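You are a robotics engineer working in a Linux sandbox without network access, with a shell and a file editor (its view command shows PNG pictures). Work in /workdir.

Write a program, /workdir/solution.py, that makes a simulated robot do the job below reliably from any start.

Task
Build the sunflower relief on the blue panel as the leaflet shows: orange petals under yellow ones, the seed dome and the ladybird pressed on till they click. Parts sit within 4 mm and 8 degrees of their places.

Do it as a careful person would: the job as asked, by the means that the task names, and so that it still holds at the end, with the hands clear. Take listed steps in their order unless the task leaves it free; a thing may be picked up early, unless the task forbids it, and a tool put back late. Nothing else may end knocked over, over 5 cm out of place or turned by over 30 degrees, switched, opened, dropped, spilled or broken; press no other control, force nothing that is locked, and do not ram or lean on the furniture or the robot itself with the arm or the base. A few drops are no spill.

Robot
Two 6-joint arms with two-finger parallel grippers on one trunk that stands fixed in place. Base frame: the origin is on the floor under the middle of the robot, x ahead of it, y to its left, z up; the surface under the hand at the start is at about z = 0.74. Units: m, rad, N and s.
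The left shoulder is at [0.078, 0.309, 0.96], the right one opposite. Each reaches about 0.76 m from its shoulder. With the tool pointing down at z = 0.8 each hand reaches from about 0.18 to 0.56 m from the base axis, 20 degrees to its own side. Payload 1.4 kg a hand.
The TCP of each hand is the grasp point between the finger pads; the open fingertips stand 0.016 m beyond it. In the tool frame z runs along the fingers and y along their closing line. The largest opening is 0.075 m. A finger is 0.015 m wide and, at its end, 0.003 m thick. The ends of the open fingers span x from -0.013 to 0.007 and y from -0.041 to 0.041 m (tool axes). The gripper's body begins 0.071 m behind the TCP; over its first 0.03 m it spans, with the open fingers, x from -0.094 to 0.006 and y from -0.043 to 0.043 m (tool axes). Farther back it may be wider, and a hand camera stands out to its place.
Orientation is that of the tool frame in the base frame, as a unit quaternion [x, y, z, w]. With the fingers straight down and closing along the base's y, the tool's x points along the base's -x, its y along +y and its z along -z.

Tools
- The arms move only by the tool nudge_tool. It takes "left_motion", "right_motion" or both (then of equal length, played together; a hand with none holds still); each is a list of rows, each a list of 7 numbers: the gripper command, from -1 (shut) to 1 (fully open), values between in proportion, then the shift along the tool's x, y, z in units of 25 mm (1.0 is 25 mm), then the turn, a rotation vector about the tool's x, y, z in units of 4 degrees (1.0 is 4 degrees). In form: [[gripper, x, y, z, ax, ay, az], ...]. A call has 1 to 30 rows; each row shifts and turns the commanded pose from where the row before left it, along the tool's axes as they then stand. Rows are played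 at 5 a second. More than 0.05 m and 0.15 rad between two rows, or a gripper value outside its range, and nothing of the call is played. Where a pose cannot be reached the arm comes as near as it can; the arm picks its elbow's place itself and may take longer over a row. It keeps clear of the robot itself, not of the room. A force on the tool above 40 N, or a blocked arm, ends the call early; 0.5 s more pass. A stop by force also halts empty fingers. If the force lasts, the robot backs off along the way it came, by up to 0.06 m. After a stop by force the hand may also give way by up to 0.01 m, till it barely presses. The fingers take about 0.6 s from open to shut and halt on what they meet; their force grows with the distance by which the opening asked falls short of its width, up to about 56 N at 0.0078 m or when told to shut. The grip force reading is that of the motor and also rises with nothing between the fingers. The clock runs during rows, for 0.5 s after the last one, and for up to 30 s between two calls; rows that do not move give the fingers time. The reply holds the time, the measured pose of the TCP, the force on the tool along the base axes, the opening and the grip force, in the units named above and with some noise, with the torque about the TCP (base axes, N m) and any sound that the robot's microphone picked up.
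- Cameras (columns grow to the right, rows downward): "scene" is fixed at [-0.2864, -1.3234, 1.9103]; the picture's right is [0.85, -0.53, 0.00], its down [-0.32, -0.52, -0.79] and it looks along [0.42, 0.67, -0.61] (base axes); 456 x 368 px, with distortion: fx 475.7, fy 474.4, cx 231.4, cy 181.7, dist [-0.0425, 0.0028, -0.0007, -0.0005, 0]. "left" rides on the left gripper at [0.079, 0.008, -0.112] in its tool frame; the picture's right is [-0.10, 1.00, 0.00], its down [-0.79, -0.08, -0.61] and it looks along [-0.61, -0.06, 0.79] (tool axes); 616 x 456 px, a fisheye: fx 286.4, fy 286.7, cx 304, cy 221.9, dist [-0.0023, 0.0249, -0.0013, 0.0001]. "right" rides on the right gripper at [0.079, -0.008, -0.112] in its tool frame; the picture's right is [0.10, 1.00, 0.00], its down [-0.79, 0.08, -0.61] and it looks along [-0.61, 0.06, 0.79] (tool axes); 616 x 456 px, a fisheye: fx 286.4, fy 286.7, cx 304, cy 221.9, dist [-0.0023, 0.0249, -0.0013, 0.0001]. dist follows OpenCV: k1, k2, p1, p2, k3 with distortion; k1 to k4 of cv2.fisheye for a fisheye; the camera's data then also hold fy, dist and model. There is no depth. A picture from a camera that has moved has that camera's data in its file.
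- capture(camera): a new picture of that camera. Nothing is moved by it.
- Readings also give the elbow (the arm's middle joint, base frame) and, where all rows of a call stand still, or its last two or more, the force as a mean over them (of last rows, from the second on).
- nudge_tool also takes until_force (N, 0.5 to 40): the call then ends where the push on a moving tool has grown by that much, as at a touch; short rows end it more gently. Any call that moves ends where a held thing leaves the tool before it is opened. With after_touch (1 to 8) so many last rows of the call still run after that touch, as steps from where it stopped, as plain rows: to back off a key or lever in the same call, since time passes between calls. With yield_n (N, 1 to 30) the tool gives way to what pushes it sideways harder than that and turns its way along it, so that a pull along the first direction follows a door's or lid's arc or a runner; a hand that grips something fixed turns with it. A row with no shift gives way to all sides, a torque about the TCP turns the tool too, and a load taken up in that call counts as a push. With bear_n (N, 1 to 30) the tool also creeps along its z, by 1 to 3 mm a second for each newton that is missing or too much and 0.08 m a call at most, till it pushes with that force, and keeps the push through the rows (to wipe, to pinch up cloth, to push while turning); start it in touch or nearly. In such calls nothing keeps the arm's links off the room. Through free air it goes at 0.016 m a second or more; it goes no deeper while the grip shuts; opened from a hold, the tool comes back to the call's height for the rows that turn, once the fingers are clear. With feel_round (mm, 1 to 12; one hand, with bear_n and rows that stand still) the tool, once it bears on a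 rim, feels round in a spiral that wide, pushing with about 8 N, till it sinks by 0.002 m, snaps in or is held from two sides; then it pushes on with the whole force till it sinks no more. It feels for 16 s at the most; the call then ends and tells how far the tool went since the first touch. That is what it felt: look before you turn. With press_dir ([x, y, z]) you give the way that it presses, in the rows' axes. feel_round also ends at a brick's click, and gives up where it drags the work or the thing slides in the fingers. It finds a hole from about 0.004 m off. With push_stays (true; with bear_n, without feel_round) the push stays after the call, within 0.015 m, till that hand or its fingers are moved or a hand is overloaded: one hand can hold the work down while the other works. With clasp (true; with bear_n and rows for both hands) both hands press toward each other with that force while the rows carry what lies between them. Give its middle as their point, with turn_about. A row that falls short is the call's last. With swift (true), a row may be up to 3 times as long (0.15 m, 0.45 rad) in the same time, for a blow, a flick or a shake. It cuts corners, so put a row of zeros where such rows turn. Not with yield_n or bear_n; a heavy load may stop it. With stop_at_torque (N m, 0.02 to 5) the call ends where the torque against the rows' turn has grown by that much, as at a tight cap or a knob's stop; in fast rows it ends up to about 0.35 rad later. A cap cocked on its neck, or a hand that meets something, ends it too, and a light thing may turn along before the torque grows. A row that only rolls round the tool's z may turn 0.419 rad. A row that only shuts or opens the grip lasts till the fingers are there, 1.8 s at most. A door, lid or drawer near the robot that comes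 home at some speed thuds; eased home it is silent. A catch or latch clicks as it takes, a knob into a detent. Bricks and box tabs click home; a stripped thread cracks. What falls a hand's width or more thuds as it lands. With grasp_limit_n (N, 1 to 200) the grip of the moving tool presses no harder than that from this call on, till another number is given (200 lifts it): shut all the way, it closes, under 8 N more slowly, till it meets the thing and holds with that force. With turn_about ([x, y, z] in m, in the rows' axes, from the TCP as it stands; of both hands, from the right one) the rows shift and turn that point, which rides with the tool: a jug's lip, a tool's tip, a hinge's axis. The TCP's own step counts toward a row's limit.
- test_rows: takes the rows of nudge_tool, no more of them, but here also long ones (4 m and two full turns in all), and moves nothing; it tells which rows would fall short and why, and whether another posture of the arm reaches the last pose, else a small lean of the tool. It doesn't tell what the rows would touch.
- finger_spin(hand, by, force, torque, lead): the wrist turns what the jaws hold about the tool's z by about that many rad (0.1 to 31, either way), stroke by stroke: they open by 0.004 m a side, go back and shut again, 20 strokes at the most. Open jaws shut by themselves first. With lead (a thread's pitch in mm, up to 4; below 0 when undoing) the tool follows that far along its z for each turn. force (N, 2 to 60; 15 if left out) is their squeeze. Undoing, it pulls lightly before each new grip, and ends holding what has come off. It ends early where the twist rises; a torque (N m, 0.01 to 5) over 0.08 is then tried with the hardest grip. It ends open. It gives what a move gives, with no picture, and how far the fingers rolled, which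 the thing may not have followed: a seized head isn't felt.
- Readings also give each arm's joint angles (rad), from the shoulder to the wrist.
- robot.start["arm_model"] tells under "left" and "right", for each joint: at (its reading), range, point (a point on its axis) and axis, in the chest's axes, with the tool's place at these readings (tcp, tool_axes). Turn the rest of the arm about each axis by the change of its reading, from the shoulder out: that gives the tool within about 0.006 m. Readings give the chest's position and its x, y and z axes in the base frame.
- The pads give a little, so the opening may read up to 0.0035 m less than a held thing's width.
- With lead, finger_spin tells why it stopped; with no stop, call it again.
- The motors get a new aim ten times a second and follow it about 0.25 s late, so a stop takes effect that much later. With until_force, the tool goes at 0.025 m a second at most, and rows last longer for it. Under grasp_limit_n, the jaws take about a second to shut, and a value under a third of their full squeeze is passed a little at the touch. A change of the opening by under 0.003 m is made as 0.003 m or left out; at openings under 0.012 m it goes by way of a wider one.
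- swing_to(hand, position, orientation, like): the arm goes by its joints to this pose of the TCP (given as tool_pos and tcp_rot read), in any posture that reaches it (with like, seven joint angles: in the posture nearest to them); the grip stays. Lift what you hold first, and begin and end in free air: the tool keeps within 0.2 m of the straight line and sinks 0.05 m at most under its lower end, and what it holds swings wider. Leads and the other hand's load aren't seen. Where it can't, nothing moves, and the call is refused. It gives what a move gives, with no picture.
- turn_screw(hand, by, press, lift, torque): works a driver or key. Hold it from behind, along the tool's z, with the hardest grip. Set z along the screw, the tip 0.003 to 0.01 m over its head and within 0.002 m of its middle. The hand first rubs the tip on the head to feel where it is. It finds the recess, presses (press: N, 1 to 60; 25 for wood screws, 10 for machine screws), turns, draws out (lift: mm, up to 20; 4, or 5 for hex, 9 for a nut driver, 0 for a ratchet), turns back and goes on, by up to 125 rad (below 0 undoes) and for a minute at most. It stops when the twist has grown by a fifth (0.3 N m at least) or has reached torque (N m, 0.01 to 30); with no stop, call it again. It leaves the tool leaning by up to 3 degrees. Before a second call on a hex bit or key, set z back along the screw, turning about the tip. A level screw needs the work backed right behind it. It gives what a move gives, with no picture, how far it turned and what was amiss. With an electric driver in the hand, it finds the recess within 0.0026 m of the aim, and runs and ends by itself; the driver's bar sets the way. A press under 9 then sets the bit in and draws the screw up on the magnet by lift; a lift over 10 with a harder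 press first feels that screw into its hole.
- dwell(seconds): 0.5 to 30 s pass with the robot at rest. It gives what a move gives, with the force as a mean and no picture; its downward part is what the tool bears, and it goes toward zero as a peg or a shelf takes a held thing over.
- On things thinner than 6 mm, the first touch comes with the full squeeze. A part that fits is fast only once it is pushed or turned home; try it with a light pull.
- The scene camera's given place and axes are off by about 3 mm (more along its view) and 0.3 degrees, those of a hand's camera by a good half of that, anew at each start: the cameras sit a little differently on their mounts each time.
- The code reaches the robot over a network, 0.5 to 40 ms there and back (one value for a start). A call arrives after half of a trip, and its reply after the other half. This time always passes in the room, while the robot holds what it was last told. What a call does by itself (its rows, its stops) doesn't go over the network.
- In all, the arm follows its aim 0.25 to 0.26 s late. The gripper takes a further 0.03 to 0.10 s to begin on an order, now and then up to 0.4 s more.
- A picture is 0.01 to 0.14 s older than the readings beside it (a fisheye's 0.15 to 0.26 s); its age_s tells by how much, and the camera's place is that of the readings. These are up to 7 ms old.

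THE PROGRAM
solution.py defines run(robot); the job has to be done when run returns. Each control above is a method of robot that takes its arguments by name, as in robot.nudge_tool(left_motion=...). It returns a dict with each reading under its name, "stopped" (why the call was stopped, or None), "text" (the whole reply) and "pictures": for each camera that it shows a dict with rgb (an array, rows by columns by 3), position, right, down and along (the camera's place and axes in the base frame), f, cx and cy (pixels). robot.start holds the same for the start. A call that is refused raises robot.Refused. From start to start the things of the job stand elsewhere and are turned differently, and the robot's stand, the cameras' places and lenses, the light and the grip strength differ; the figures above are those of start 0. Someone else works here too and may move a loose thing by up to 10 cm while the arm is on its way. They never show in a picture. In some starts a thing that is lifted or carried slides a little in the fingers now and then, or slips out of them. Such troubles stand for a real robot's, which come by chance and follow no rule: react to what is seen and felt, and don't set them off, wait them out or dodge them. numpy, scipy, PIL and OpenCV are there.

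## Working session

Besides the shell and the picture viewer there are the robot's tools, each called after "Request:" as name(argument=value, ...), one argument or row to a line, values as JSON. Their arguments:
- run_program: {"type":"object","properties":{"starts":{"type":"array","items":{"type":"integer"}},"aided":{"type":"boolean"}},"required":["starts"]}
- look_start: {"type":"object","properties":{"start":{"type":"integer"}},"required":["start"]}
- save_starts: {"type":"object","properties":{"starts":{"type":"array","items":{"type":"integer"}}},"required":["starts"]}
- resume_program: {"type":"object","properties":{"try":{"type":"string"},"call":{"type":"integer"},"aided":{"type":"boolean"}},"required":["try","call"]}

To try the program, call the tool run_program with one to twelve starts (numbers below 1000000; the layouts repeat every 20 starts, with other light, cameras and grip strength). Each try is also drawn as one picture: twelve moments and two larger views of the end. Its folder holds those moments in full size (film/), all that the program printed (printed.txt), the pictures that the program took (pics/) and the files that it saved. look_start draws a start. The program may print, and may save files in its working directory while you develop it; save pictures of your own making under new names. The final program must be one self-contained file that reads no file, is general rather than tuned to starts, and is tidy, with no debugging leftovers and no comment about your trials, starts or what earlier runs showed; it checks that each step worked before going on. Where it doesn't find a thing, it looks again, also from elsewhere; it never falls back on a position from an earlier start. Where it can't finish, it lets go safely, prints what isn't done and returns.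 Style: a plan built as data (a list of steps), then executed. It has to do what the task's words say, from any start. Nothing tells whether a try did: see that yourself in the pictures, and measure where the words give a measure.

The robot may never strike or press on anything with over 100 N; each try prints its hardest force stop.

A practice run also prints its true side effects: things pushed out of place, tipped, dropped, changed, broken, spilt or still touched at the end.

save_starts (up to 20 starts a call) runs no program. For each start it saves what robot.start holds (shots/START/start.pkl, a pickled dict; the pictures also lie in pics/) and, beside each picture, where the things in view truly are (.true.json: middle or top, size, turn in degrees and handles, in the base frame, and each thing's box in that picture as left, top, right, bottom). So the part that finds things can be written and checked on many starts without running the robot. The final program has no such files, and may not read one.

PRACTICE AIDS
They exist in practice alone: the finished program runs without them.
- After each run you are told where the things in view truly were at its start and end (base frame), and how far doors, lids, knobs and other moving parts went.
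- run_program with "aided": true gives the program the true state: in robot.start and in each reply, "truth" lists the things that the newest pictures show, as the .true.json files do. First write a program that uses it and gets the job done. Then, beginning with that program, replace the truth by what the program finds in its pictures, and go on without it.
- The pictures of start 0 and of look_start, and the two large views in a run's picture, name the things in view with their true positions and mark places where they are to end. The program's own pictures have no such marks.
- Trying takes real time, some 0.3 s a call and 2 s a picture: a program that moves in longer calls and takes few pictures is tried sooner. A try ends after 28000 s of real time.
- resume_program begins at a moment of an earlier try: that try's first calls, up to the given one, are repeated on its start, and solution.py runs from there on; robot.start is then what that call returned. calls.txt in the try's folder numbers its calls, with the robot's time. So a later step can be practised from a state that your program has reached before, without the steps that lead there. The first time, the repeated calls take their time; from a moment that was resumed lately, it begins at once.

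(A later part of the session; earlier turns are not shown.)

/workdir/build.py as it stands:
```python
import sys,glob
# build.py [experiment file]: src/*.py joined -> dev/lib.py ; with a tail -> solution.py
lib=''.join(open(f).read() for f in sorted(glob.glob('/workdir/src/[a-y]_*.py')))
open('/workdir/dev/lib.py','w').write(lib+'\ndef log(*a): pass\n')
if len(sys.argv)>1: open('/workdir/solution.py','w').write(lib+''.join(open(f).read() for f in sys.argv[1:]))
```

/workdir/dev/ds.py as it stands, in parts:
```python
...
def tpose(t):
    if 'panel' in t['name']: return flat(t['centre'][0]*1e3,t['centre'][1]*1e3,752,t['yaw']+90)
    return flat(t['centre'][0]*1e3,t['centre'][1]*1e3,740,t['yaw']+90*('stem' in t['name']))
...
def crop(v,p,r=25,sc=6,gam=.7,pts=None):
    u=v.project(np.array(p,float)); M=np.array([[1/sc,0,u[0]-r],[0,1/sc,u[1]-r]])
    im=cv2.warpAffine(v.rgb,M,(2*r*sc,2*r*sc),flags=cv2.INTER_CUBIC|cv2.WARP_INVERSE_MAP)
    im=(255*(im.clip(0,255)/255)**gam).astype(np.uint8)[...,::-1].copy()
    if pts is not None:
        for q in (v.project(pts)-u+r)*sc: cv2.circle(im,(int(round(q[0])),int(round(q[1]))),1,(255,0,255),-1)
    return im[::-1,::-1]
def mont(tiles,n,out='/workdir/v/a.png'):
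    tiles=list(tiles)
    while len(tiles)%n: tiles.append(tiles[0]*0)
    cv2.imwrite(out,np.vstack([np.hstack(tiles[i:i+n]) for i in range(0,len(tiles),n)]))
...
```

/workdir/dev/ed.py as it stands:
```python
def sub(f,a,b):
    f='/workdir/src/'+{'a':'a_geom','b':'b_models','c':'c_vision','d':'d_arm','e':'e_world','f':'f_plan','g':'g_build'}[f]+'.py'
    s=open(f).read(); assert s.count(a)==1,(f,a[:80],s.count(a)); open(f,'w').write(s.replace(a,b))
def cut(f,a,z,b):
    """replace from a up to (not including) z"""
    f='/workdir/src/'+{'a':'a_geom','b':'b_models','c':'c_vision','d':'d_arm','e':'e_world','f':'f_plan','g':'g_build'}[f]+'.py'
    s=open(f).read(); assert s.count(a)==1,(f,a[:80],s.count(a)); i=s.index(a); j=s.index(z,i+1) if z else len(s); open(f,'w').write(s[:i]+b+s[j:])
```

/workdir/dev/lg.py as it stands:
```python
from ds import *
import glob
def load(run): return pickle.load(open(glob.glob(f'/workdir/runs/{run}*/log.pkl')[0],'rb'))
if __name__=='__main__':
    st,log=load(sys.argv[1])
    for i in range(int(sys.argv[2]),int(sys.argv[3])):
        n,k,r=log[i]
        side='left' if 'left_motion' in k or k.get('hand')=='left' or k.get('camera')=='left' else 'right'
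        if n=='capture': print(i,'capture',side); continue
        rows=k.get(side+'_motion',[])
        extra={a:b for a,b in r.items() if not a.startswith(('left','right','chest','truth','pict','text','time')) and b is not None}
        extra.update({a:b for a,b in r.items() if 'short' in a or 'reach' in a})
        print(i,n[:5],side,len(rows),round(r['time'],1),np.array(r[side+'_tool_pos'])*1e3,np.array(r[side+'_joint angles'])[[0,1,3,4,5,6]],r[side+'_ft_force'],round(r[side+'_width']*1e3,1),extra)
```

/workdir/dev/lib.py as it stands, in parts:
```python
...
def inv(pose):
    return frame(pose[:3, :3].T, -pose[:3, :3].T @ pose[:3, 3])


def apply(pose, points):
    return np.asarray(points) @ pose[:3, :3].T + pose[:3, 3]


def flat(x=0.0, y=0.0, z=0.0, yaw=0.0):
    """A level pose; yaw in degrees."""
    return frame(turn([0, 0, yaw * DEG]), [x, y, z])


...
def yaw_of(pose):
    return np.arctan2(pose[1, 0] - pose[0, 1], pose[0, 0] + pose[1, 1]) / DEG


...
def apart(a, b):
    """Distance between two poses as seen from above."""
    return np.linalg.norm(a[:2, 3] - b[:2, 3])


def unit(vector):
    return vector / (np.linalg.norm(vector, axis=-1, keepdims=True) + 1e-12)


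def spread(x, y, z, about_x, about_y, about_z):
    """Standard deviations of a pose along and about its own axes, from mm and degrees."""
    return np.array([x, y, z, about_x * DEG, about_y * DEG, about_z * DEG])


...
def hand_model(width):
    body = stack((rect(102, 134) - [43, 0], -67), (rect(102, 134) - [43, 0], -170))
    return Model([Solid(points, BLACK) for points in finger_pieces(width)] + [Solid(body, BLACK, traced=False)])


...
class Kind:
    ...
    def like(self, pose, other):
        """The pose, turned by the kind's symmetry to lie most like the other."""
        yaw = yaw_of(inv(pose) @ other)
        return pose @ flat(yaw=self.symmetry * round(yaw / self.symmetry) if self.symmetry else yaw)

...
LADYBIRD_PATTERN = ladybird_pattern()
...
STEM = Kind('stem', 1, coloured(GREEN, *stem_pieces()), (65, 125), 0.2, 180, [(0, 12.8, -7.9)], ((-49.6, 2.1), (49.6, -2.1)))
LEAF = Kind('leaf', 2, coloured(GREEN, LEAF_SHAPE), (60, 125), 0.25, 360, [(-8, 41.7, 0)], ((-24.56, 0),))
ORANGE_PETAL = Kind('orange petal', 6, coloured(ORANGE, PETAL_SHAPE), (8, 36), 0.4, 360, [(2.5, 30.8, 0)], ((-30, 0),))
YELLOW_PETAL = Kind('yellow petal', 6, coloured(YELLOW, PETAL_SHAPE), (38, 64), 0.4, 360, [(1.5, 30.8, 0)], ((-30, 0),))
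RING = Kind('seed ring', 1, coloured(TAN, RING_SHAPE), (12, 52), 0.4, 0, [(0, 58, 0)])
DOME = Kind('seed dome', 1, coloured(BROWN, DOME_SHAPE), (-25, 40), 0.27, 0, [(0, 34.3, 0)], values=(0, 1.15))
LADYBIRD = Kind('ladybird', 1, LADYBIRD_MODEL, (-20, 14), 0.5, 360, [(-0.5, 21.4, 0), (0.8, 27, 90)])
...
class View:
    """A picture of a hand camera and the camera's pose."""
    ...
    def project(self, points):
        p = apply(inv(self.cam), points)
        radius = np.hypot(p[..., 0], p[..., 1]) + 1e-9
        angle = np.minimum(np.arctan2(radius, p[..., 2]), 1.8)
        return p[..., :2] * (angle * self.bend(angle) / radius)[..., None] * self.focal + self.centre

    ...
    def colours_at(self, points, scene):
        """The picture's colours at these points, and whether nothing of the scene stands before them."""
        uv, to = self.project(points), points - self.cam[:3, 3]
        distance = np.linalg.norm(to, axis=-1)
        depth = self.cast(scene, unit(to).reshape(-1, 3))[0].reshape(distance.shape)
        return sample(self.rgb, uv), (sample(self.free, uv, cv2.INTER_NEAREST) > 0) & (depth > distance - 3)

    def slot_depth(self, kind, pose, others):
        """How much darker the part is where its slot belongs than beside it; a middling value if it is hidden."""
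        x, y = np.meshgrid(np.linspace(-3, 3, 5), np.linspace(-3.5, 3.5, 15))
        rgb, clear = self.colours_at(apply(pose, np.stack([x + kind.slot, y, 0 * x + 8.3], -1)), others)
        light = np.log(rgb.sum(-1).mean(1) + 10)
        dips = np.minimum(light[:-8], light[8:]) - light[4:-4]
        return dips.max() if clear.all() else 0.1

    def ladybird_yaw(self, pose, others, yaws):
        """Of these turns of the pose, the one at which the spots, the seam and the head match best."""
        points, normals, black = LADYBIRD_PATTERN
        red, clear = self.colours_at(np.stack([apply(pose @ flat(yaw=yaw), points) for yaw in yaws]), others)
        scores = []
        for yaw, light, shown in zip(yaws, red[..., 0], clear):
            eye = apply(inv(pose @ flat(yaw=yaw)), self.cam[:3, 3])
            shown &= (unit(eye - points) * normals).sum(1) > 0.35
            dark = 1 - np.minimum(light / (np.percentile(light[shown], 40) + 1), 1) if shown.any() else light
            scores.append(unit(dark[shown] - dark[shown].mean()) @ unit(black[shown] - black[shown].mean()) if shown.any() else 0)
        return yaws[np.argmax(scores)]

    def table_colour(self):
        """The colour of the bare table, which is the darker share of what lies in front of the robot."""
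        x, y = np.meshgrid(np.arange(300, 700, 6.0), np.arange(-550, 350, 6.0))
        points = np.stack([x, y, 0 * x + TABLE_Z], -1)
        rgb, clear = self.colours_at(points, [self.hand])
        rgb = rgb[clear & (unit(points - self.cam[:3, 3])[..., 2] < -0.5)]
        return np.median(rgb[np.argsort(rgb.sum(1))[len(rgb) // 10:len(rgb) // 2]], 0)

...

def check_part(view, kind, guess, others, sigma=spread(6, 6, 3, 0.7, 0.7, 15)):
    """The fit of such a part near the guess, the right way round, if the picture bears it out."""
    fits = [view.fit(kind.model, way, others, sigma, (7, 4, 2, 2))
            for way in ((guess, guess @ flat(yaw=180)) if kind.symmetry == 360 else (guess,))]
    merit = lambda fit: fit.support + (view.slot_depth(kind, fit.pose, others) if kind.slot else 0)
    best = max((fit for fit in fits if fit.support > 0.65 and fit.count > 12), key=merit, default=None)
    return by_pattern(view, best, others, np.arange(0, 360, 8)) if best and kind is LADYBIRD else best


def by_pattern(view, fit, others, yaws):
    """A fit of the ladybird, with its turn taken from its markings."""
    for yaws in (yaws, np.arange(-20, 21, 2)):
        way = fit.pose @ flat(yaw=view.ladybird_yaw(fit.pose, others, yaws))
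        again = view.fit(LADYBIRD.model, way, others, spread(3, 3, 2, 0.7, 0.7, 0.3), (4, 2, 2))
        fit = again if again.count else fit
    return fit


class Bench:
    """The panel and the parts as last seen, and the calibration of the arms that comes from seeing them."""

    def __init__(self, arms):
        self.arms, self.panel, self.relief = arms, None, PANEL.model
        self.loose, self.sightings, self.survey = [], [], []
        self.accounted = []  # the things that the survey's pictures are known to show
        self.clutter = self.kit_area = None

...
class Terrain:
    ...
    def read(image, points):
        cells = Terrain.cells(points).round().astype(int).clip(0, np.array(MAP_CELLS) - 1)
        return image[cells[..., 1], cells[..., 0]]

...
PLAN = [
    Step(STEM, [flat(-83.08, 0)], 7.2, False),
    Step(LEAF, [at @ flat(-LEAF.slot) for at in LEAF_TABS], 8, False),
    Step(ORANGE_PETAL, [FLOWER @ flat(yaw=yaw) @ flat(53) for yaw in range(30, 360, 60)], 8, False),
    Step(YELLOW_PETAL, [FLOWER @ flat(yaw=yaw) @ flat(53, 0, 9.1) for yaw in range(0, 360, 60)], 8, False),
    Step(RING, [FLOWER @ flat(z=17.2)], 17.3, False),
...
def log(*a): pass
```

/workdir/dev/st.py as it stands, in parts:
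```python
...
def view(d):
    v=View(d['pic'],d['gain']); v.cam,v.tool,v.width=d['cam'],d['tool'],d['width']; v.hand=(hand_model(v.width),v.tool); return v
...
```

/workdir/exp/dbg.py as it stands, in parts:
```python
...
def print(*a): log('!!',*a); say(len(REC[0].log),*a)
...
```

```bash
cd /workdir/dev && cat > chk.py <<'E'
# final offsets from logged truth (aided runs) + digest
from ds import *
import glob,re
from collections import Counter
KN={'flower stem':STEM,'green leaf':LEAF,'orange petal':ORANGE_PETAL,'yellow petal':YELLOW_PETAL,'seed ring':RING,'seed dome':DOME,'ladybird':LADYBIRD}
for d in sorted(sum((glob.glob(f'/workdir/runs/{a}*') for a in sys.argv[1:]),[]),key=lambda d:(d[:17],int(d.split('start')[1]))):
    try: st,log=pickle.load(open(d+'/log.pkl','rb'))
    except Exception: print(d,'no log'); continue
    last={}; P=None
    for i,(n,k,r) in enumerate(log):
        T=r.get('truth') or []
        for t in T:
            if 'panel' in t['name']: P=tpose(t)
        if not any('panel' in t['name'] for t in T): continue
        for t in T:
            kind=next((v for a,v in KN.items() if a in t['name']),None)
            if kind is None: continue
            pose=inv(P)@tpose(t); step=[s for s in PLAN if s.kind is kind][0]
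            for j,seat in enumerate(step.seats):
                if apart(seat,pose)<12:
                    o=inv(seat)@kind.like(pose,seat); last[kind.name,j]=(np.hypot(*o[:2,3]),yaw_of(o),t['foot_top_z'][0]*1e3-752-seat[2,3],t['tilt'],i)
    txt=open(d+'/log.txt').read(); c=Counter(re.findall(r'== .* (seat|relay|drag) ',txt)); c['feel']=txt.count(' feel '); c['search']=txt.count(' search ')
    big=[v for k,v in last.items() if k[0] not in('seed ring','seed dome','ladybird')]
    print(d[14:],len(last),'max xy %.1f yaw %.1f z %.1f tilt %d'%tuple(np.abs(np.array(big or [[0]*5]))[:,:4].max(0)),*[f'{n[-4:]} {np.round(last[n,0],1)}' for n in('seed ring','seed dome','ladybird') if (n,0) in last],dict(c))
E
python chk.py 019; grep -B14 -A3 'panel is not where' ../runs/019_start7/log.txt | grep -v ' hand '| cut -c1-140;  for s in 3 6; do grep -B12 -A3 'out of reach' ../runs/019_start$s/log.txt | grep -v ' hand \| panel '| cut -c1-140; done; grep -h -A3 ' drag ' ../runs/019*/log.txt | grep -v ' panel ' | cut -c1-140;  grep  'pulled' ../runs/019*/log.txt
```

```text
019_start1 15 max xy 1.2 yaw 2.0 z 0.1 tilt 0 {'seat': 19, 'relay': 10, 'feel': 8, 'search': 0}
019_start2 15 max xy 1.6 yaw 3.0 z 0.1 tilt 0 {'seat': 27, 'relay': 7, 'drag': 3, 'feel': 11, 'search': 0}
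019_start3 15 max xy 1.4 yaw 3.0 z 0.1 tilt 0 {'seat': 20, 'relay': 7, 'drag': 8, 'feel': 9, 'search': 0}
019_start5 15 max xy 2.0 yaw 1.0 z 0.1 tilt 0 {'seat': 19, 'relay': 7, 'drag': 1, 'feel': 9, 'search': 0}
019_start6 15 max xy 1.5 yaw 0.2 z 0.1 tilt 0 {'seat': 20, 'drag': 5, 'relay': 5, 'feel': 6, 'search': 1}
019_start7 15 max xy 2.0 yaw 2.0 z 0.1 tilt 0 {'seat': 19, 'relay': 7, 'drag': 1, 'feel': 14, 'search': 0}
284 panel 0.93 628
284 miss [ 0.7 -0.9  8.9] 0.93 628 [ 1.6 -1.4 -0.3]
286 panel 0.95 657
286 miss [-0.4 -2.2 16.3] 0.95 657 [ 2.3 -2.   2. ]
288 panel 0.93 631
288 miss [ 0.  -0.4  9.6] 0.93 631 [ 0.1 -0.3  0.2]
290 panel 0.93 637
290 miss [-0.7 -1.6  8.1] 0.93 637 [-1.8  1.8  1.4]
291 feel  [[-0.0004, 0.0005, -0.0022]]
293 panel 0.0 0
293 !! the panel is not where it was seen; looking again
304 panel 0.85 354
304 == orange petal relay left 24 0.01 1.82 [417.6  97.8] [320. 160.]
517 miss [-0.8  0.1  0.8] 0.86 670 [-0.1  1.2 -0.6]
523 left [-0.3  0.1  0.1  0.6 -0.9 -0. ] 0.98 98
523 == yellow petal relay left 16 0.0 1.14 [403.  224.5] [272. 112.]
527 down [-1.3  0.7  0.3 -0.1  0.  -0.3] [0.5 0.1 3.6]
540 == yellow petal seat right 8 0.05 0.08 [272.9 112.3] [ 481.9 -148.6]
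543 !! the right arm stopped: out of reach; looking again
547 == yellow petal seat right 12 0.12 0.15 [273.4 113.3] [ 481.9 -148.5]
312 miss [ 0.3 -0.6 21.8] 0.92 1155 [0.8 0.6 0.7]
314 miss [-0.3  0.5 12.2] 0.9 1164 [-1.3 -0.8  1. ]
316 miss [-0.1 -0.2  2.4] 0.89 1178 [-0.7  0.1  1.1]
323 left [ 0.2  0.  -0.5 -0.9  1.6 -0.1] 0.98 94
323 == orange petal drag left -331 1.56 0.21 [185.1 165.8] [285.1 165.8]
326 !! the left arm stopped: out of reach; looking again
330 == orange petal drag left -351 1.9 0.23 [185.5 165.9] [265.5 165.9]
342 == orange petal drag left -460 0.73 0.44 [713.5 159.8] [573.5 159.8]
349 touch [ 2.6  4.3 -1.1] [ 5.9 -0.9  4.2]
350 pulled [-140.    0.    0.] [ 9.1  6.3 -2. ] [3.8 0.  5.5]
--
353 == orange petal drag left -459 0.23 0.24 [600.5 163.1] [565.9 143.1]
358 touch [ 4.3  3.8 -0.5] [1.5 0.1 4.6]
359 pulled [-34.6 -20.    0. ] [ 8.1  6.1 -1.2] [4.  0.2 5.3]
--
560 == yellow petal drag left -475 0.45 0.1 [528.9 286. ] [508.9 251.3]
567 touch [3.2 4.  0.1] [-3.4  1.6  5.8]
568 pulled [-20.  -34.6   0. ] [9.6 4.8 0.1] [3.2 0.7 5.1]
--
283 == orange petal drag left -459 0.24 0.5 [615.  329.2] [665.  242.6]
289 touch [ 1.8 -0.2 -0. ] [ 3.4 -0.1  4.1]
290 pulled [ 50.  -86.6   0. ] [ 1.1 -9.6  0.2] [-4.3  1.4  4.2]
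--
293 == orange petal drag left -460 0.3 0.33 [667.1 238.1] [657.1 220.8]
298 touch [ 2.7 -0.4 -0.2] [ 1.5 -0.2  4.6]
299 pulled [-10.  -17.3   0. ] [ 1.8 -8.9 -0.4] [3.1 0.8 4.8]
--
302 == orange petal drag left -459 0.61 0.33 [662.  226.6] [652.  209.3]
307 touch [ 1.1 -2.4 -0.4] [ 5.2 -0.6  4.5]
308 pulled [-10.  -17.3   0. ] [-0.3 -5.5 -0.5] [4.1 1.  4.4]
--
311 == orange petal drag left -455 0.92 0.33 [652.2 210.2] [652.2 190.2]
316 touch [ 2.2 -0.3 -0.6] [-3.9 -0.4  5.9]
317 pulled [  0. -20.   0.] [-11.6  -3.3  -8.4] [-3.   3.8  6.4]
--
571 == yellow petal drag left -447 0.04 3.04 [284.2 353.9] [301.5 363.9]
577 touch [0.6 0.2 1.3] [2.  0.5 5.8]
578 pulled [17.3 10.   0. ] [4.2 2.2 1.3] [-3.6 -1.5  7. ]
--
581 == yellow petal drag left -447 0.04 3.04 [303.3 364.2] [286.  354.2]
586 touch [-0.8  0.8  2.3] [1.  0.4 8.4]
587 pulled [-17.3 -10.    0. ] [4.8 3.5 2.5] [3.4 1.8 7.9]
--
590 == yellow petal drag left -387 1.05 3.04 [293.8 357.8] [313.8 357.8]
595 touch [0.1 1.5 1.7] [-0.6 -0.8 10.4]
596 pulled [20.  0.  0.] [2.8 2.1 1.5] [-2.9  0.1  6. ]
--
599 == yellow petal drag left -441 0.19 0.12 [315.2 359.6] [345.2 307.7]
604 touch [ 0.9 -0.7  0. ] [ 0.6 -1.1  7. ]
605 pulled [ 30. -52.   0.] [ 2.2 -0.6 -0.6] [-1.7  2.5  6.8]
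--
285 == orange petal drag left -463 0.16 0.19 [552.2 201.3] [522.2 149.3]
291 touch [-0.4 -0.7 -1. ] [ 0.3 -0.3  4.8]
292 pulled [-30. -52.   0.] [-3.7 -5.  -0.5] [3.6 0.8 4.9]
--
95 == leaf drag right -159 0.24 0.21 [ 587.1 -434.6] [ 507.1 -434.6]
100 touch [ 0.1 -0.1 -1.4] [ 0.  -0.1  4.8]
101 pulled [-80.   0.   0.] [-6.3 -0.5 -3.5] [3.6 0.5 4.5]
--
323 == orange petal drag left -331 1.56 0.21 [185.1 165.8] [285.1 165.8]
326 !! the left arm stopped: out of reach; looking again
330 == orange petal drag left -351 1.9 0.23 [185.5 165.9] [265.5 165.9]
335 touch [ 0.3 -0.  -1. ] [0.4 0.1 5.8]
336 pulled [80.  0.  0.] [13.8 -2.1 -1.6] [-2.7 -0.1  3.4]
--
502 == yellow petal drag right -170 0.76 0.13 [234.4 258. ] [286.4 228. ]
504 !! the yellow petal is not where it was seen; looking again
508 == yellow petal drag left -501 0.89 0.17 [231.8 267.1] [301.1 227.1]
517 touch [ 1.3  0.9 -0. ] [ 1.1 -0.4  6.2]
--
394 == orange petal drag left -381 0.9 0.11 [361.2 330.8] [343.8 320.8]
400 touch [ 0.2 -1.5  0.1] [ 1.5 -1.   4. ]
401 pulled [-17.3 -10.    0. ] [-2.5 -2.  -0.2] [2.5 0.3 5.6]
../runs/019_start2/log.txt:350 pulled [-140.    0.    0.] [ 9.1  6.3 -2. ] [3.8 0.  5.5]
../runs/019_start2/log.txt:359 pulled [-34.6 -20.    0. ] [ 8.1  6.1 -1.2] [4.  0.2 5.3]
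../runs/019_start2/log.txt:568 pulled [-20.  -34.6   0. ] [9.6 4.8 0.1] [3.2 0.7 5.1]
../runs/019_start3/log.txt:290 pulled [ 50.  -86.6   0. ] [ 1.1 -9.6  0.2] [-4.3  1.4  4.2]
../runs/019_start3/log.txt:299 pulled [-10.  -17.3   0. ] [ 1.8 -8.9 -0.4] [3.1 0.8 4.8]
../runs/019_start3/log.txt:308 pulled [-10.  -17.3   0. ] [-0.3 -5.5 -0.5] [4.1 1.  4.4]
../runs/019_start3/log.txt:317 pulled [  0. -20.   0.] [-11.6  -3.3  -8.4] [-3.   3.8  6.4]
../runs/019_start3/log.txt:578 pulled [17.3 10.   0. ] [4.2 2.2 1.3] [-3.6 -1.5  7. ]
../runs/019_start3/log.txt:587 pulled [-17.3 -10.    0. ] [4.8 3.5 2.5] [3.4 1.8 7.9]
../runs/019_start3/log.txt:596 pulled [20.  0.  0.] [2.8 2.1 1.5] [-2.9  0.1  6. ]
../runs/019_start3/log.txt:605 pulled [ 30. -52.   0.] [ 2.2 -0.6 -0.6] [-1.7  2.5  6.8]
../runs/019_start5/log.txt:292 pulled [-30. -52.   0.] [-3.7 -5.  -0.5] [3.6 0.8 4.9]
../runs/019_start6/log.txt:101 pulled [-80.   0.   0.] [-6.3 -0.5 -3.5] [3.6 0.5 4.5]
../runs/019_start6/log.txt:336 pulled [80.  0.  0.] [13.8 -2.1 -1.6] [-2.7 -0.1  3.4]
../runs/019_start6/log.txt:518 pulled [ 69.3 -40.    0. ] [10.8 -5.6 -0.4] [-2.4  1.4  4.3]
../runs/019_start7/log.txt:401 pulled [-17.3 -10.    0. ] [-2.5 -2.  -0.2] [2.5 0.3 5.6]
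```

```bash
cd /workdir/dev && python lg.py 019_start3 540 546 | cut -c1-420; python lg.py 019_start6 323 328 | cut -c1-420; (python rp.py 019_start2 & python rp.py 019_start3; wait); ls -la /tmp/S_019*
```

```text
540 nudge left 26 968.6 [255.7 470.7 975.4] [-0.72  0.16  1.68  1.35  1.57  0.04] [-0.6, 0.2, -0.4] 75.0 {}
541 nudge right 29 974.6 [263.5 129.3 809.4] [ 1.2   0.99  1.04  1.06  1.56 -0.96] [-2.8, -7.6, 0.5] 46.7 {'right hand out of reach, approached as far as the arm can': "row 27 (row 27: the arm would meet the robot's body; short by 0.023 m and 0.0 rad)"}
542 dwell right 0 976.2 [264.2 129.3 809.5] [ 1.2   0.99  1.04  1.06  1.56 -0.96] [0.2, -1.0, -0.5] 46.7 {}
543 nudge right 5 977.7 [264.6 127.8 822.1] [ 1.2   0.99  0.99  1.12  1.56 -0.96] [0.3, 0.7, -1.0] 46.7 {}
544 swing right 0 978.5 [264.2 127.7 821.6] [ 1.2   0.98  1.    1.12  1.56 -0.96] [-0.8, -1.2, 0.2] 46.7 {}
545 nudge right 3 979.8 [264.1 127.9 821.7] [ 1.2   0.98  1.    1.12  1.56 -0.96] [0.7, 0.1, 0.2] 74.7 {}
323 nudge right 21 558.7 [ 301.5 -460.   898.9] [-0.56  0.22  1.9   0.96  1.59 -0.07] [1.5, -1.0, -0.7] 74.5 {}
324 nudge left 27 564.6 [210.1 151.7 844.9] [ 0.95  0.38  2.06  1.01  1.72 -0.29] [-0.5, -0.1, 0.9] 49.5 {'left hand out of reach, approached as far as the arm can': "row 25 (row 25: the arm would meet the robot's body; short by 0.012 m and 0.017 rad)"}
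325 dwell right 0 566.1 [ 301.2 -460.   898.9] [-0.56  0.22  1.9   0.96  1.59 -0.07] [0.9, -1.3, 0.0] 74.5 {}
326 nudge left 6 567.8 [210.8 152.1 845.2] [ 0.95  0.38  2.06  1.02  1.72 -0.29] [0.5, -0.3, 0.4] 49.5 {}
327 swing left 0 568.5 [210.4 152.  845.4] [ 0.95  0.38  2.06  1.02  1.72 -0.29] [-1.3, -1.1, 0.0] 49.5 {}
-rw-r--r-- 1 agent agent 210923431 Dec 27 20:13 /tmp/S_019_start2.pkl
-rw-r--r-- 1 agent agent 198209745 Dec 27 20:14 /tmp/S_019_start3.pkl
```

```bash
cd /workdir/dev && cat > l1.py <<'E'
from ds import *
def view_of(s):
    v=View(s['pic'],s['gain']); v.cam,v.tool,v.width=s['cam'],s['tool'],s['width']; v.hand=(hand_model(v.width),v.tool); return v
if __name__=='__main__':
  S=pickle.load(open(f'/tmp/S_{sys.argv[1]}.pkl','rb')); tiles=[]
  for i,s in S.items():
    if not int(sys.argv[2])<=i<=int(sys.argv[3]): continue
    v=view_of(s); L=[p for n,p in s['loose'] if n=='ladybird']; tr=[t for t in s['truth'] if 'lady' in t['name']]
    if not L: continue
    f=check_part(v,LADYBIRD,L[-1],[v.hand])
    print(i,len(L),'known',round(yaw_of(L[-1])),'fit',f and (round(yaw_of(f.pose)),round(f.support,2),f.count),'truth',[t['yaw'] for t in tr],'dist',round(np.linalg.norm(v.cam[:3,3]-L[-1][:3,3])))
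    tiles.append(crop(v,L[-1][:3,3]+[0,0,7],r=30,sc=4,pts=f and apply(f.pose,LADYBIRD_PATTERN[0][LADYBIRD_PATTERN[2]&((LADYBIRD_PATTERN[1]*unit(apply(inv(f.pose),v.cam[:3,3])-LADYBIRD_PATTERN[0])).sum(1)>.35)][::4])).copy())
  mont(tiles,5)
E
python l1.py 019_start2 680 740
```

```text
680 1 known 112 fit None truth [] dist 322
682 1 known 115 fit None truth [] dist 180
686 1 known -155 fit (-155, 0.86, 37) truth [] dist 210
688 1 known -155 fit (113, 0.51, 27) truth [] dist 173
692 1 known 113 fit None truth [] dist 200
694 1 known 112 fit None truth [] dist 180
698 1 known -155 fit (-156, 0.88, 38) truth [] dist 210
700 1 known -155 fit (111, 0.47, 25) truth [] dist 173
704 1 known 111 fit None truth [] dist 200
706 1 known 111 fit None truth [] dist 179
712 1 known -156 fit (112, 0.43, 23) truth [] dist 172
716 1 known 112 fit None truth [] dist 200
718 1 known 112 fit None truth [] dist 178
722 1 known -157 fit (-156, 0.88, 38) truth [] dist 210
724 1 known -157 fit (110, 0.38, 21) truth [] dist 171
728 1 known 110 fit None truth [] dist 198
730 1 known 110 fit None truth [] dist 179
734 1 known -156 fit (-156, 0.84, 37) truth [] dist 209
736 1 known -157 fit (-158, 0.82, 42) truth [] dist 176
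```

View /workdir/v/a.png

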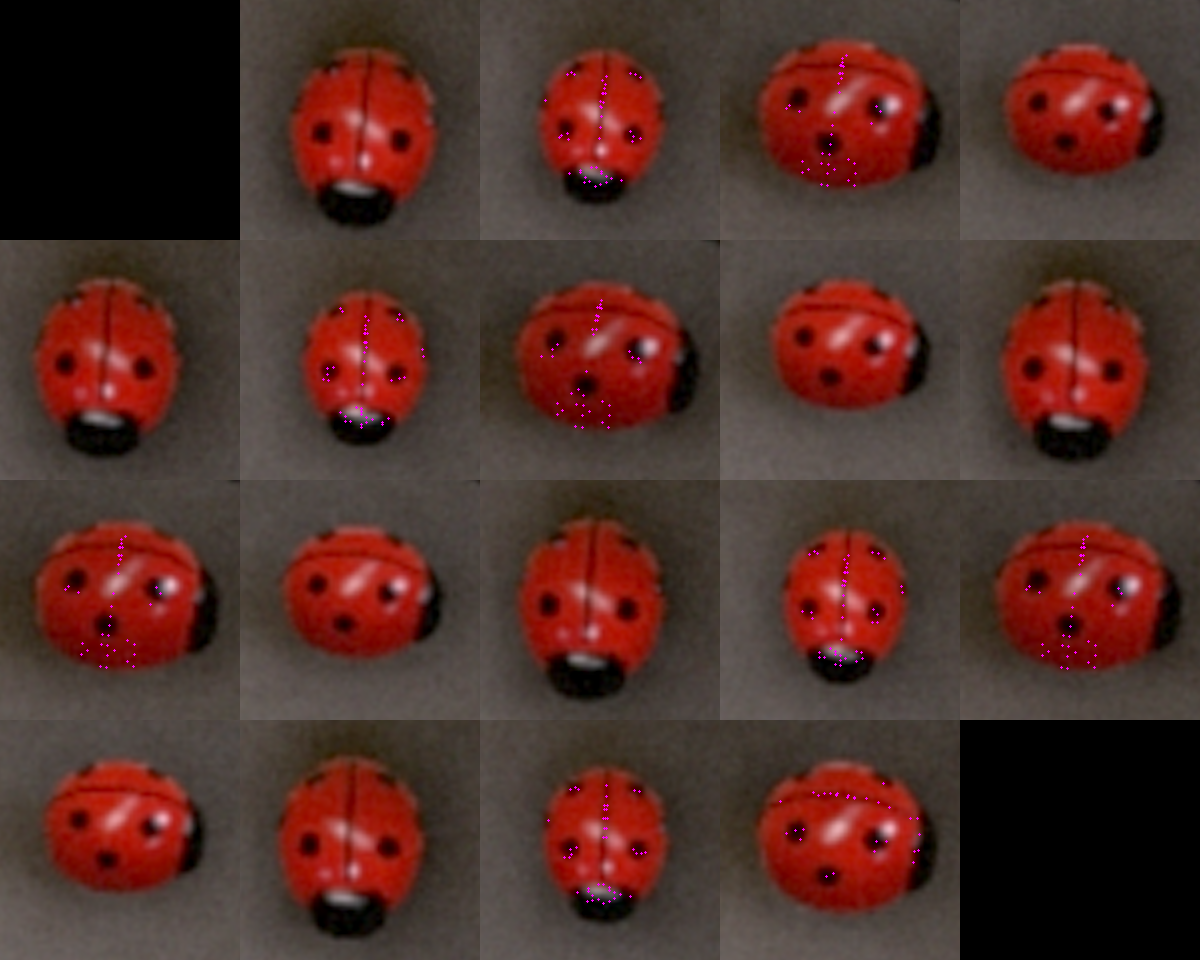

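```bash
cd /workdir/dev && df -h /tmp | tail -1; rm -f /tmp/S_013* /tmp/S_014*; (python rp.py 019_start1 & python rp.py 019_start5; wait); (python rp.py 019_start6 & python rp.py 019_start7; wait); cp lib.py lib_prev.py; python - <<'E'
from ed import *
cut('e','def check_part','class Bench','''def check_part(view, kind, guess, others, sigma=spread(6, 6, 3, 0.7, 0.7, 15)):
    """The fit of such a part near the guess, the right way round, if the picture bears it out."""
    yaws = range(0, 360, 45) if kind is LADYBIRD else range(0, kind.symmetry or 1, 180)
    fits = [view.fit(kind.model, guess @ flat(yaw=yaw), others, sigma, (7, 4, 2, 2)) for yaw in yaws]
    if kind is LADYBIRD:
        fits = [by_pattern(view, fit, others) for fit in fits if fit.count]

    def merit(fit):
        if kind is LADYBIRD:
            return fit.support + view.ladybird_likeness(fit.pose, others)
        return fit.support + (view.slot_depth(kind, fit.pose, others) if kind.slot else 0)

    return max((fit for fit in fits if fit.support > 0.65 and fit.count > 12), key=merit, default=None)


def by_pattern(view, fit, others):
    """A fit of the ladybird, with its turn taken from its markings."""
    for yaws in (range(-24, 25, 6), range(-6, 7)):
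        way = max((fit.pose @ flat(yaw=yaw) for yaw in yaws), key=lambda way: view.ladybird_likeness(way, others))
        fit = view.fit(LADYBIRD.model, way, others, spread(3, 3, 2, 0.7, 0.7, 0.3), (4, 2, 2))
    return fit


''')
cut('c','    def ladybird_yaw','    def table_colour','''    def ladybird_likeness(self, pose, others):
        """How well the spots, the seam and the head match at this pose, from -1 to 1."""
        points, normals, black = LADYBIRD_PATTERN
        facing = (unit(apply(inv(pose), self.cam[:3, 3]) - points) * normals).sum(1) > 0.35
        rgb, shown = self.colours_at(apply(pose, points[facing])[None], others)
        if not shown.any():
            return 0.0
        light, black = rgb[shown][:, 0], black[facing][shown[0]]
        dark = 1 - np.minimum(light / (np.percentile(light, 40) + 1), 1)
        return unit(dark - dark.mean()) @ unit(black - black.mean())

''')
E
python ../build.py; cat > l2.py <<'E'
from l1 import *
for run in sys.argv[1:]:
    S=pickle.load(open(f'/tmp/S_{run}.pkl','rb')); t=time.time()
    items=[(i,s) for i,s in S.items() if any(n=='ladybird' for n,p in s['loose'])]; ref=[p for n,p in items[-1][1]['loose'] if n=='ladybird'][-1]; out=[]
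    for i,s in items:
        v=view_of(s); u=v.project(ref[:3,3]); d=np.linalg.norm(v.cam[:3,3]-ref[:3,3])
        if d>400 or not v.colours_at(ref[None,None,:3,3]+[0,0,8],[v.hand])[1].all(): continue
        f=check_part(v,LADYBIRD,ref@flat(2,1,0,17*i),[v.hand]); tr=[t['yaw'] for t in s['truth'] if 'lady' in t['name']]
        out.append(f'{i}:{d:.0f}:'+(f'{yaw_of(f.pose):.0f}({f.support:.2f},{v.ladybird_likeness(f.pose,[v.hand]):.2f})' if f else '-')+(f'T{tr[0]}' if tr else ''))
    print(run,round(time.time()-t),*out)
E
python l2.py 019_start1 019_start2 019_start3 019_start5 019_start6 019_start7
```

```text
/dev/vda        252G   11G   72G  13% /
019_start1 7 109:347:-43(1.00,0.16) 111:333:61(0.72,0.47) 113:329:-43(1.00,0.19) 115:325:-42(1.00,0.19) 122:343:-44(1.00,0.13) 131:320:-43(0.95,0.30) 148:319:-43(0.94,0.27) 324:375:-42(1.00,0.19) 326:366:-42(1.00,0.22) 328:361:-41(1.00,0.20) 330:360:-42(1.00,0.20) 332:358:-41(1.00,0.22) 339:376:-41(1.00,0.18) 378:325:-42(1.00,0.27) 380:321:-42(1.00,0.27) 382:316:-43(1.00,0.29) 384:315:-42(0.96,0.30) 386:313:-43(1.00,0.30) 395:324:-42(1.00,0.25) 518:350:- 546:235:-45(0.97,0.26) 551:258:-42(1.00,0.33) 574:367:-139(0.74,0.39) 579:386:-45(1.00,0.10) 608:335:-42(0.94,0.32) 610:177:-43(0.76,0.62) 614:204:-42(0.80,0.49) 616:174:-43(0.83,0.52)
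019_start2 9 48:399:-164(0.77,0.41) 50:400:-165(0.86,0.33) 52:400:-160(0.82,0.36) 54:399:-165(0.82,0.41) 91:275:-151(0.68,0.31) 96:296:15(1.00,0.29) 389:381:-152(1.00,0.15) 391:370:- 404:373:-162(0.94,0.21) 473:395:7(0.74,0.21) 475:394:7(0.74,0.24) 477:395:-160(0.89,0.09) 479:394:-160(0.95,0.13) 481:394:-160(0.95,0.13) 484:390:11(0.77,0.23) 615:215:-157(0.98,0.26) 620:238:-159(0.89,0.28) 641:175:-156(0.92,0.49) 646:207:-156(0.91,0.47) 682:179:-156(0.79,0.61) 686:210:-155(0.88,0.61) 688:172:-159(0.94,0.52) 692:200:-158(0.89,0.42) 694:180:-155(0.79,0.62) 698:210:-155(0.86,0.60) 700:173:-160(0.94,0.51) 704:200:-159(0.89,0.45) 706:178:-155(0.82,0.62) 712:172:-158(0.92,0.53) 716:200:-159(0.91,0.42) 718:178:-157(0.84,0.63) 722:210:-156(0.88,0.57) 724:171:-158(0.96,0.54) 728:198:-157(0.89,0.41) 730:179:-155(0.80,0.63) 734:209:-156(0.86,0.61) 736:176:-157(0.85,0.55)
019_start3 3 155:349:- 160:367:- 220:219:- 530:302:- 573:256:- 580:244:- 582:243:- 589:254:- 591:257:- 598:246:- 600:245:- 609:242:- 614:266:-
019_start5 11 149:307:1(1.00,0.23) 151:294:1(0.96,0.26) 153:291:-0(0.96,0.34) 155:292:-0(1.00,0.32) 157:291:-1(0.96,0.31) 159:285:0(1.00,0.24) 166:303:2(0.93,0.23) 198:312:0(0.96,0.21) 205:321:-106(0.94,0.09) 207:327:-1(0.96,0.15) 212:343:-1(1.00,0.16) 321:328:0(0.95,0.15) 323:314:2(1.00,0.19) 325:311:1(1.00,0.23) 327:309:2(1.00,0.21) 330:307:2(1.00,0.24) 336:325:2(0.91,0.17) 394:328:-15(0.67,0.08) 447:362:1(1.00,0.14) 449:353:3(1.00,0.14) 451:348:1(1.00,0.13) 453:344:3(1.00,0.10) 460:364:2(1.00,0.13) 533:309:2(0.96,0.27) 535:300:4(1.00,0.26) 537:295:1(1.00,0.27) 539:292:3(1.00,0.28) 542:289:2(0.85,0.28) 548:310:2(1.00,0.27) 551:129:0(0.88,0.52) 556:148:1(0.86,0.56) 575:336:2(1.00,0.20) 577:334:1(1.00,0.23) 579:326:4(1.00,0.19) 581:327:2(0.95,0.19) 583:328:4(1.00,0.21) 585:329:3(1.00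,0.19) 587:324:3(1.00,0.18) 594:341:2(1.00,0.17) 596:236:0(0.97,0.31) 601:261:3(0.97,0.32) 603:337:2(1.00,0.20) 605:335:1(1.00,0.22) 607:329:3(0.95,0.20) 609:327:4(1.00,0.22) 611:323:2(1.00,0.21) 618:345:2(1.00,0.21) 620:345:2(1.00,0.21) 630:351:3(0.95,0.20) 632:176:1(0.79,0.65) 636:204:1(0.82,0.63) 638:174:1(0.79,0.66)
019_start6 4 61:369:92(0.83,0.39) 66:392:99(0.82,0.32) 90:238:85(0.93,0.43) 94:258:84(0.93,0.42) 96:172:83(0.85,0.57) 103:211:89(0.93,0.59) 106:226:87(1.00,0.50) 111:253:- 351:393:85(0.90,0.50) 353:389:84(0.94,0.50) 357:390:85(0.82,0.60) 359:392:82(0.84,0.51) 361:390:85(0.94,0.53) 364:387:87(0.90,0.55) 379:388:86(1.00,0.59) 392:389:85(1.00,0.58) 595:329:68(0.74,0.12) 624:179:88(0.84,0.55)
019_start7 6 35:275:70(0.94,0.39) 40:295:69(0.90,0.38) 42:394:71(0.95,0.51) 44:382:68(0.96,0.54) 46:377:68(1.00,0.54) 48:373:68(1.00,0.54) 55:391:70(0.95,0.51) 95:263:61(0.91,0.37) 100:284:60(0.94,0.33) 127:366:66(1.00,0.50) 140:364:64(1.00,0.49) 183:239:68(0.92,0.56) 190:251:68(0.97,0.54) 192:243:68(0.92,0.45) 197:266:71(0.94,0.44) 353:395:61(1.00,0.48) 466:357:66(1.00,0.61) 610:368:64(1.00,0.48) 612:360:65(1.00,0.51) 627:359:63(1.00,0.52) 629:359:63(1.00,0.59) 631:359:66(1.00,0.62) 646:372:74(0.93,0.50) 728:209:65(0.94,0.58) 733:237:66(1.00,0.53) 764:177:66(0.75,0.64)
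```

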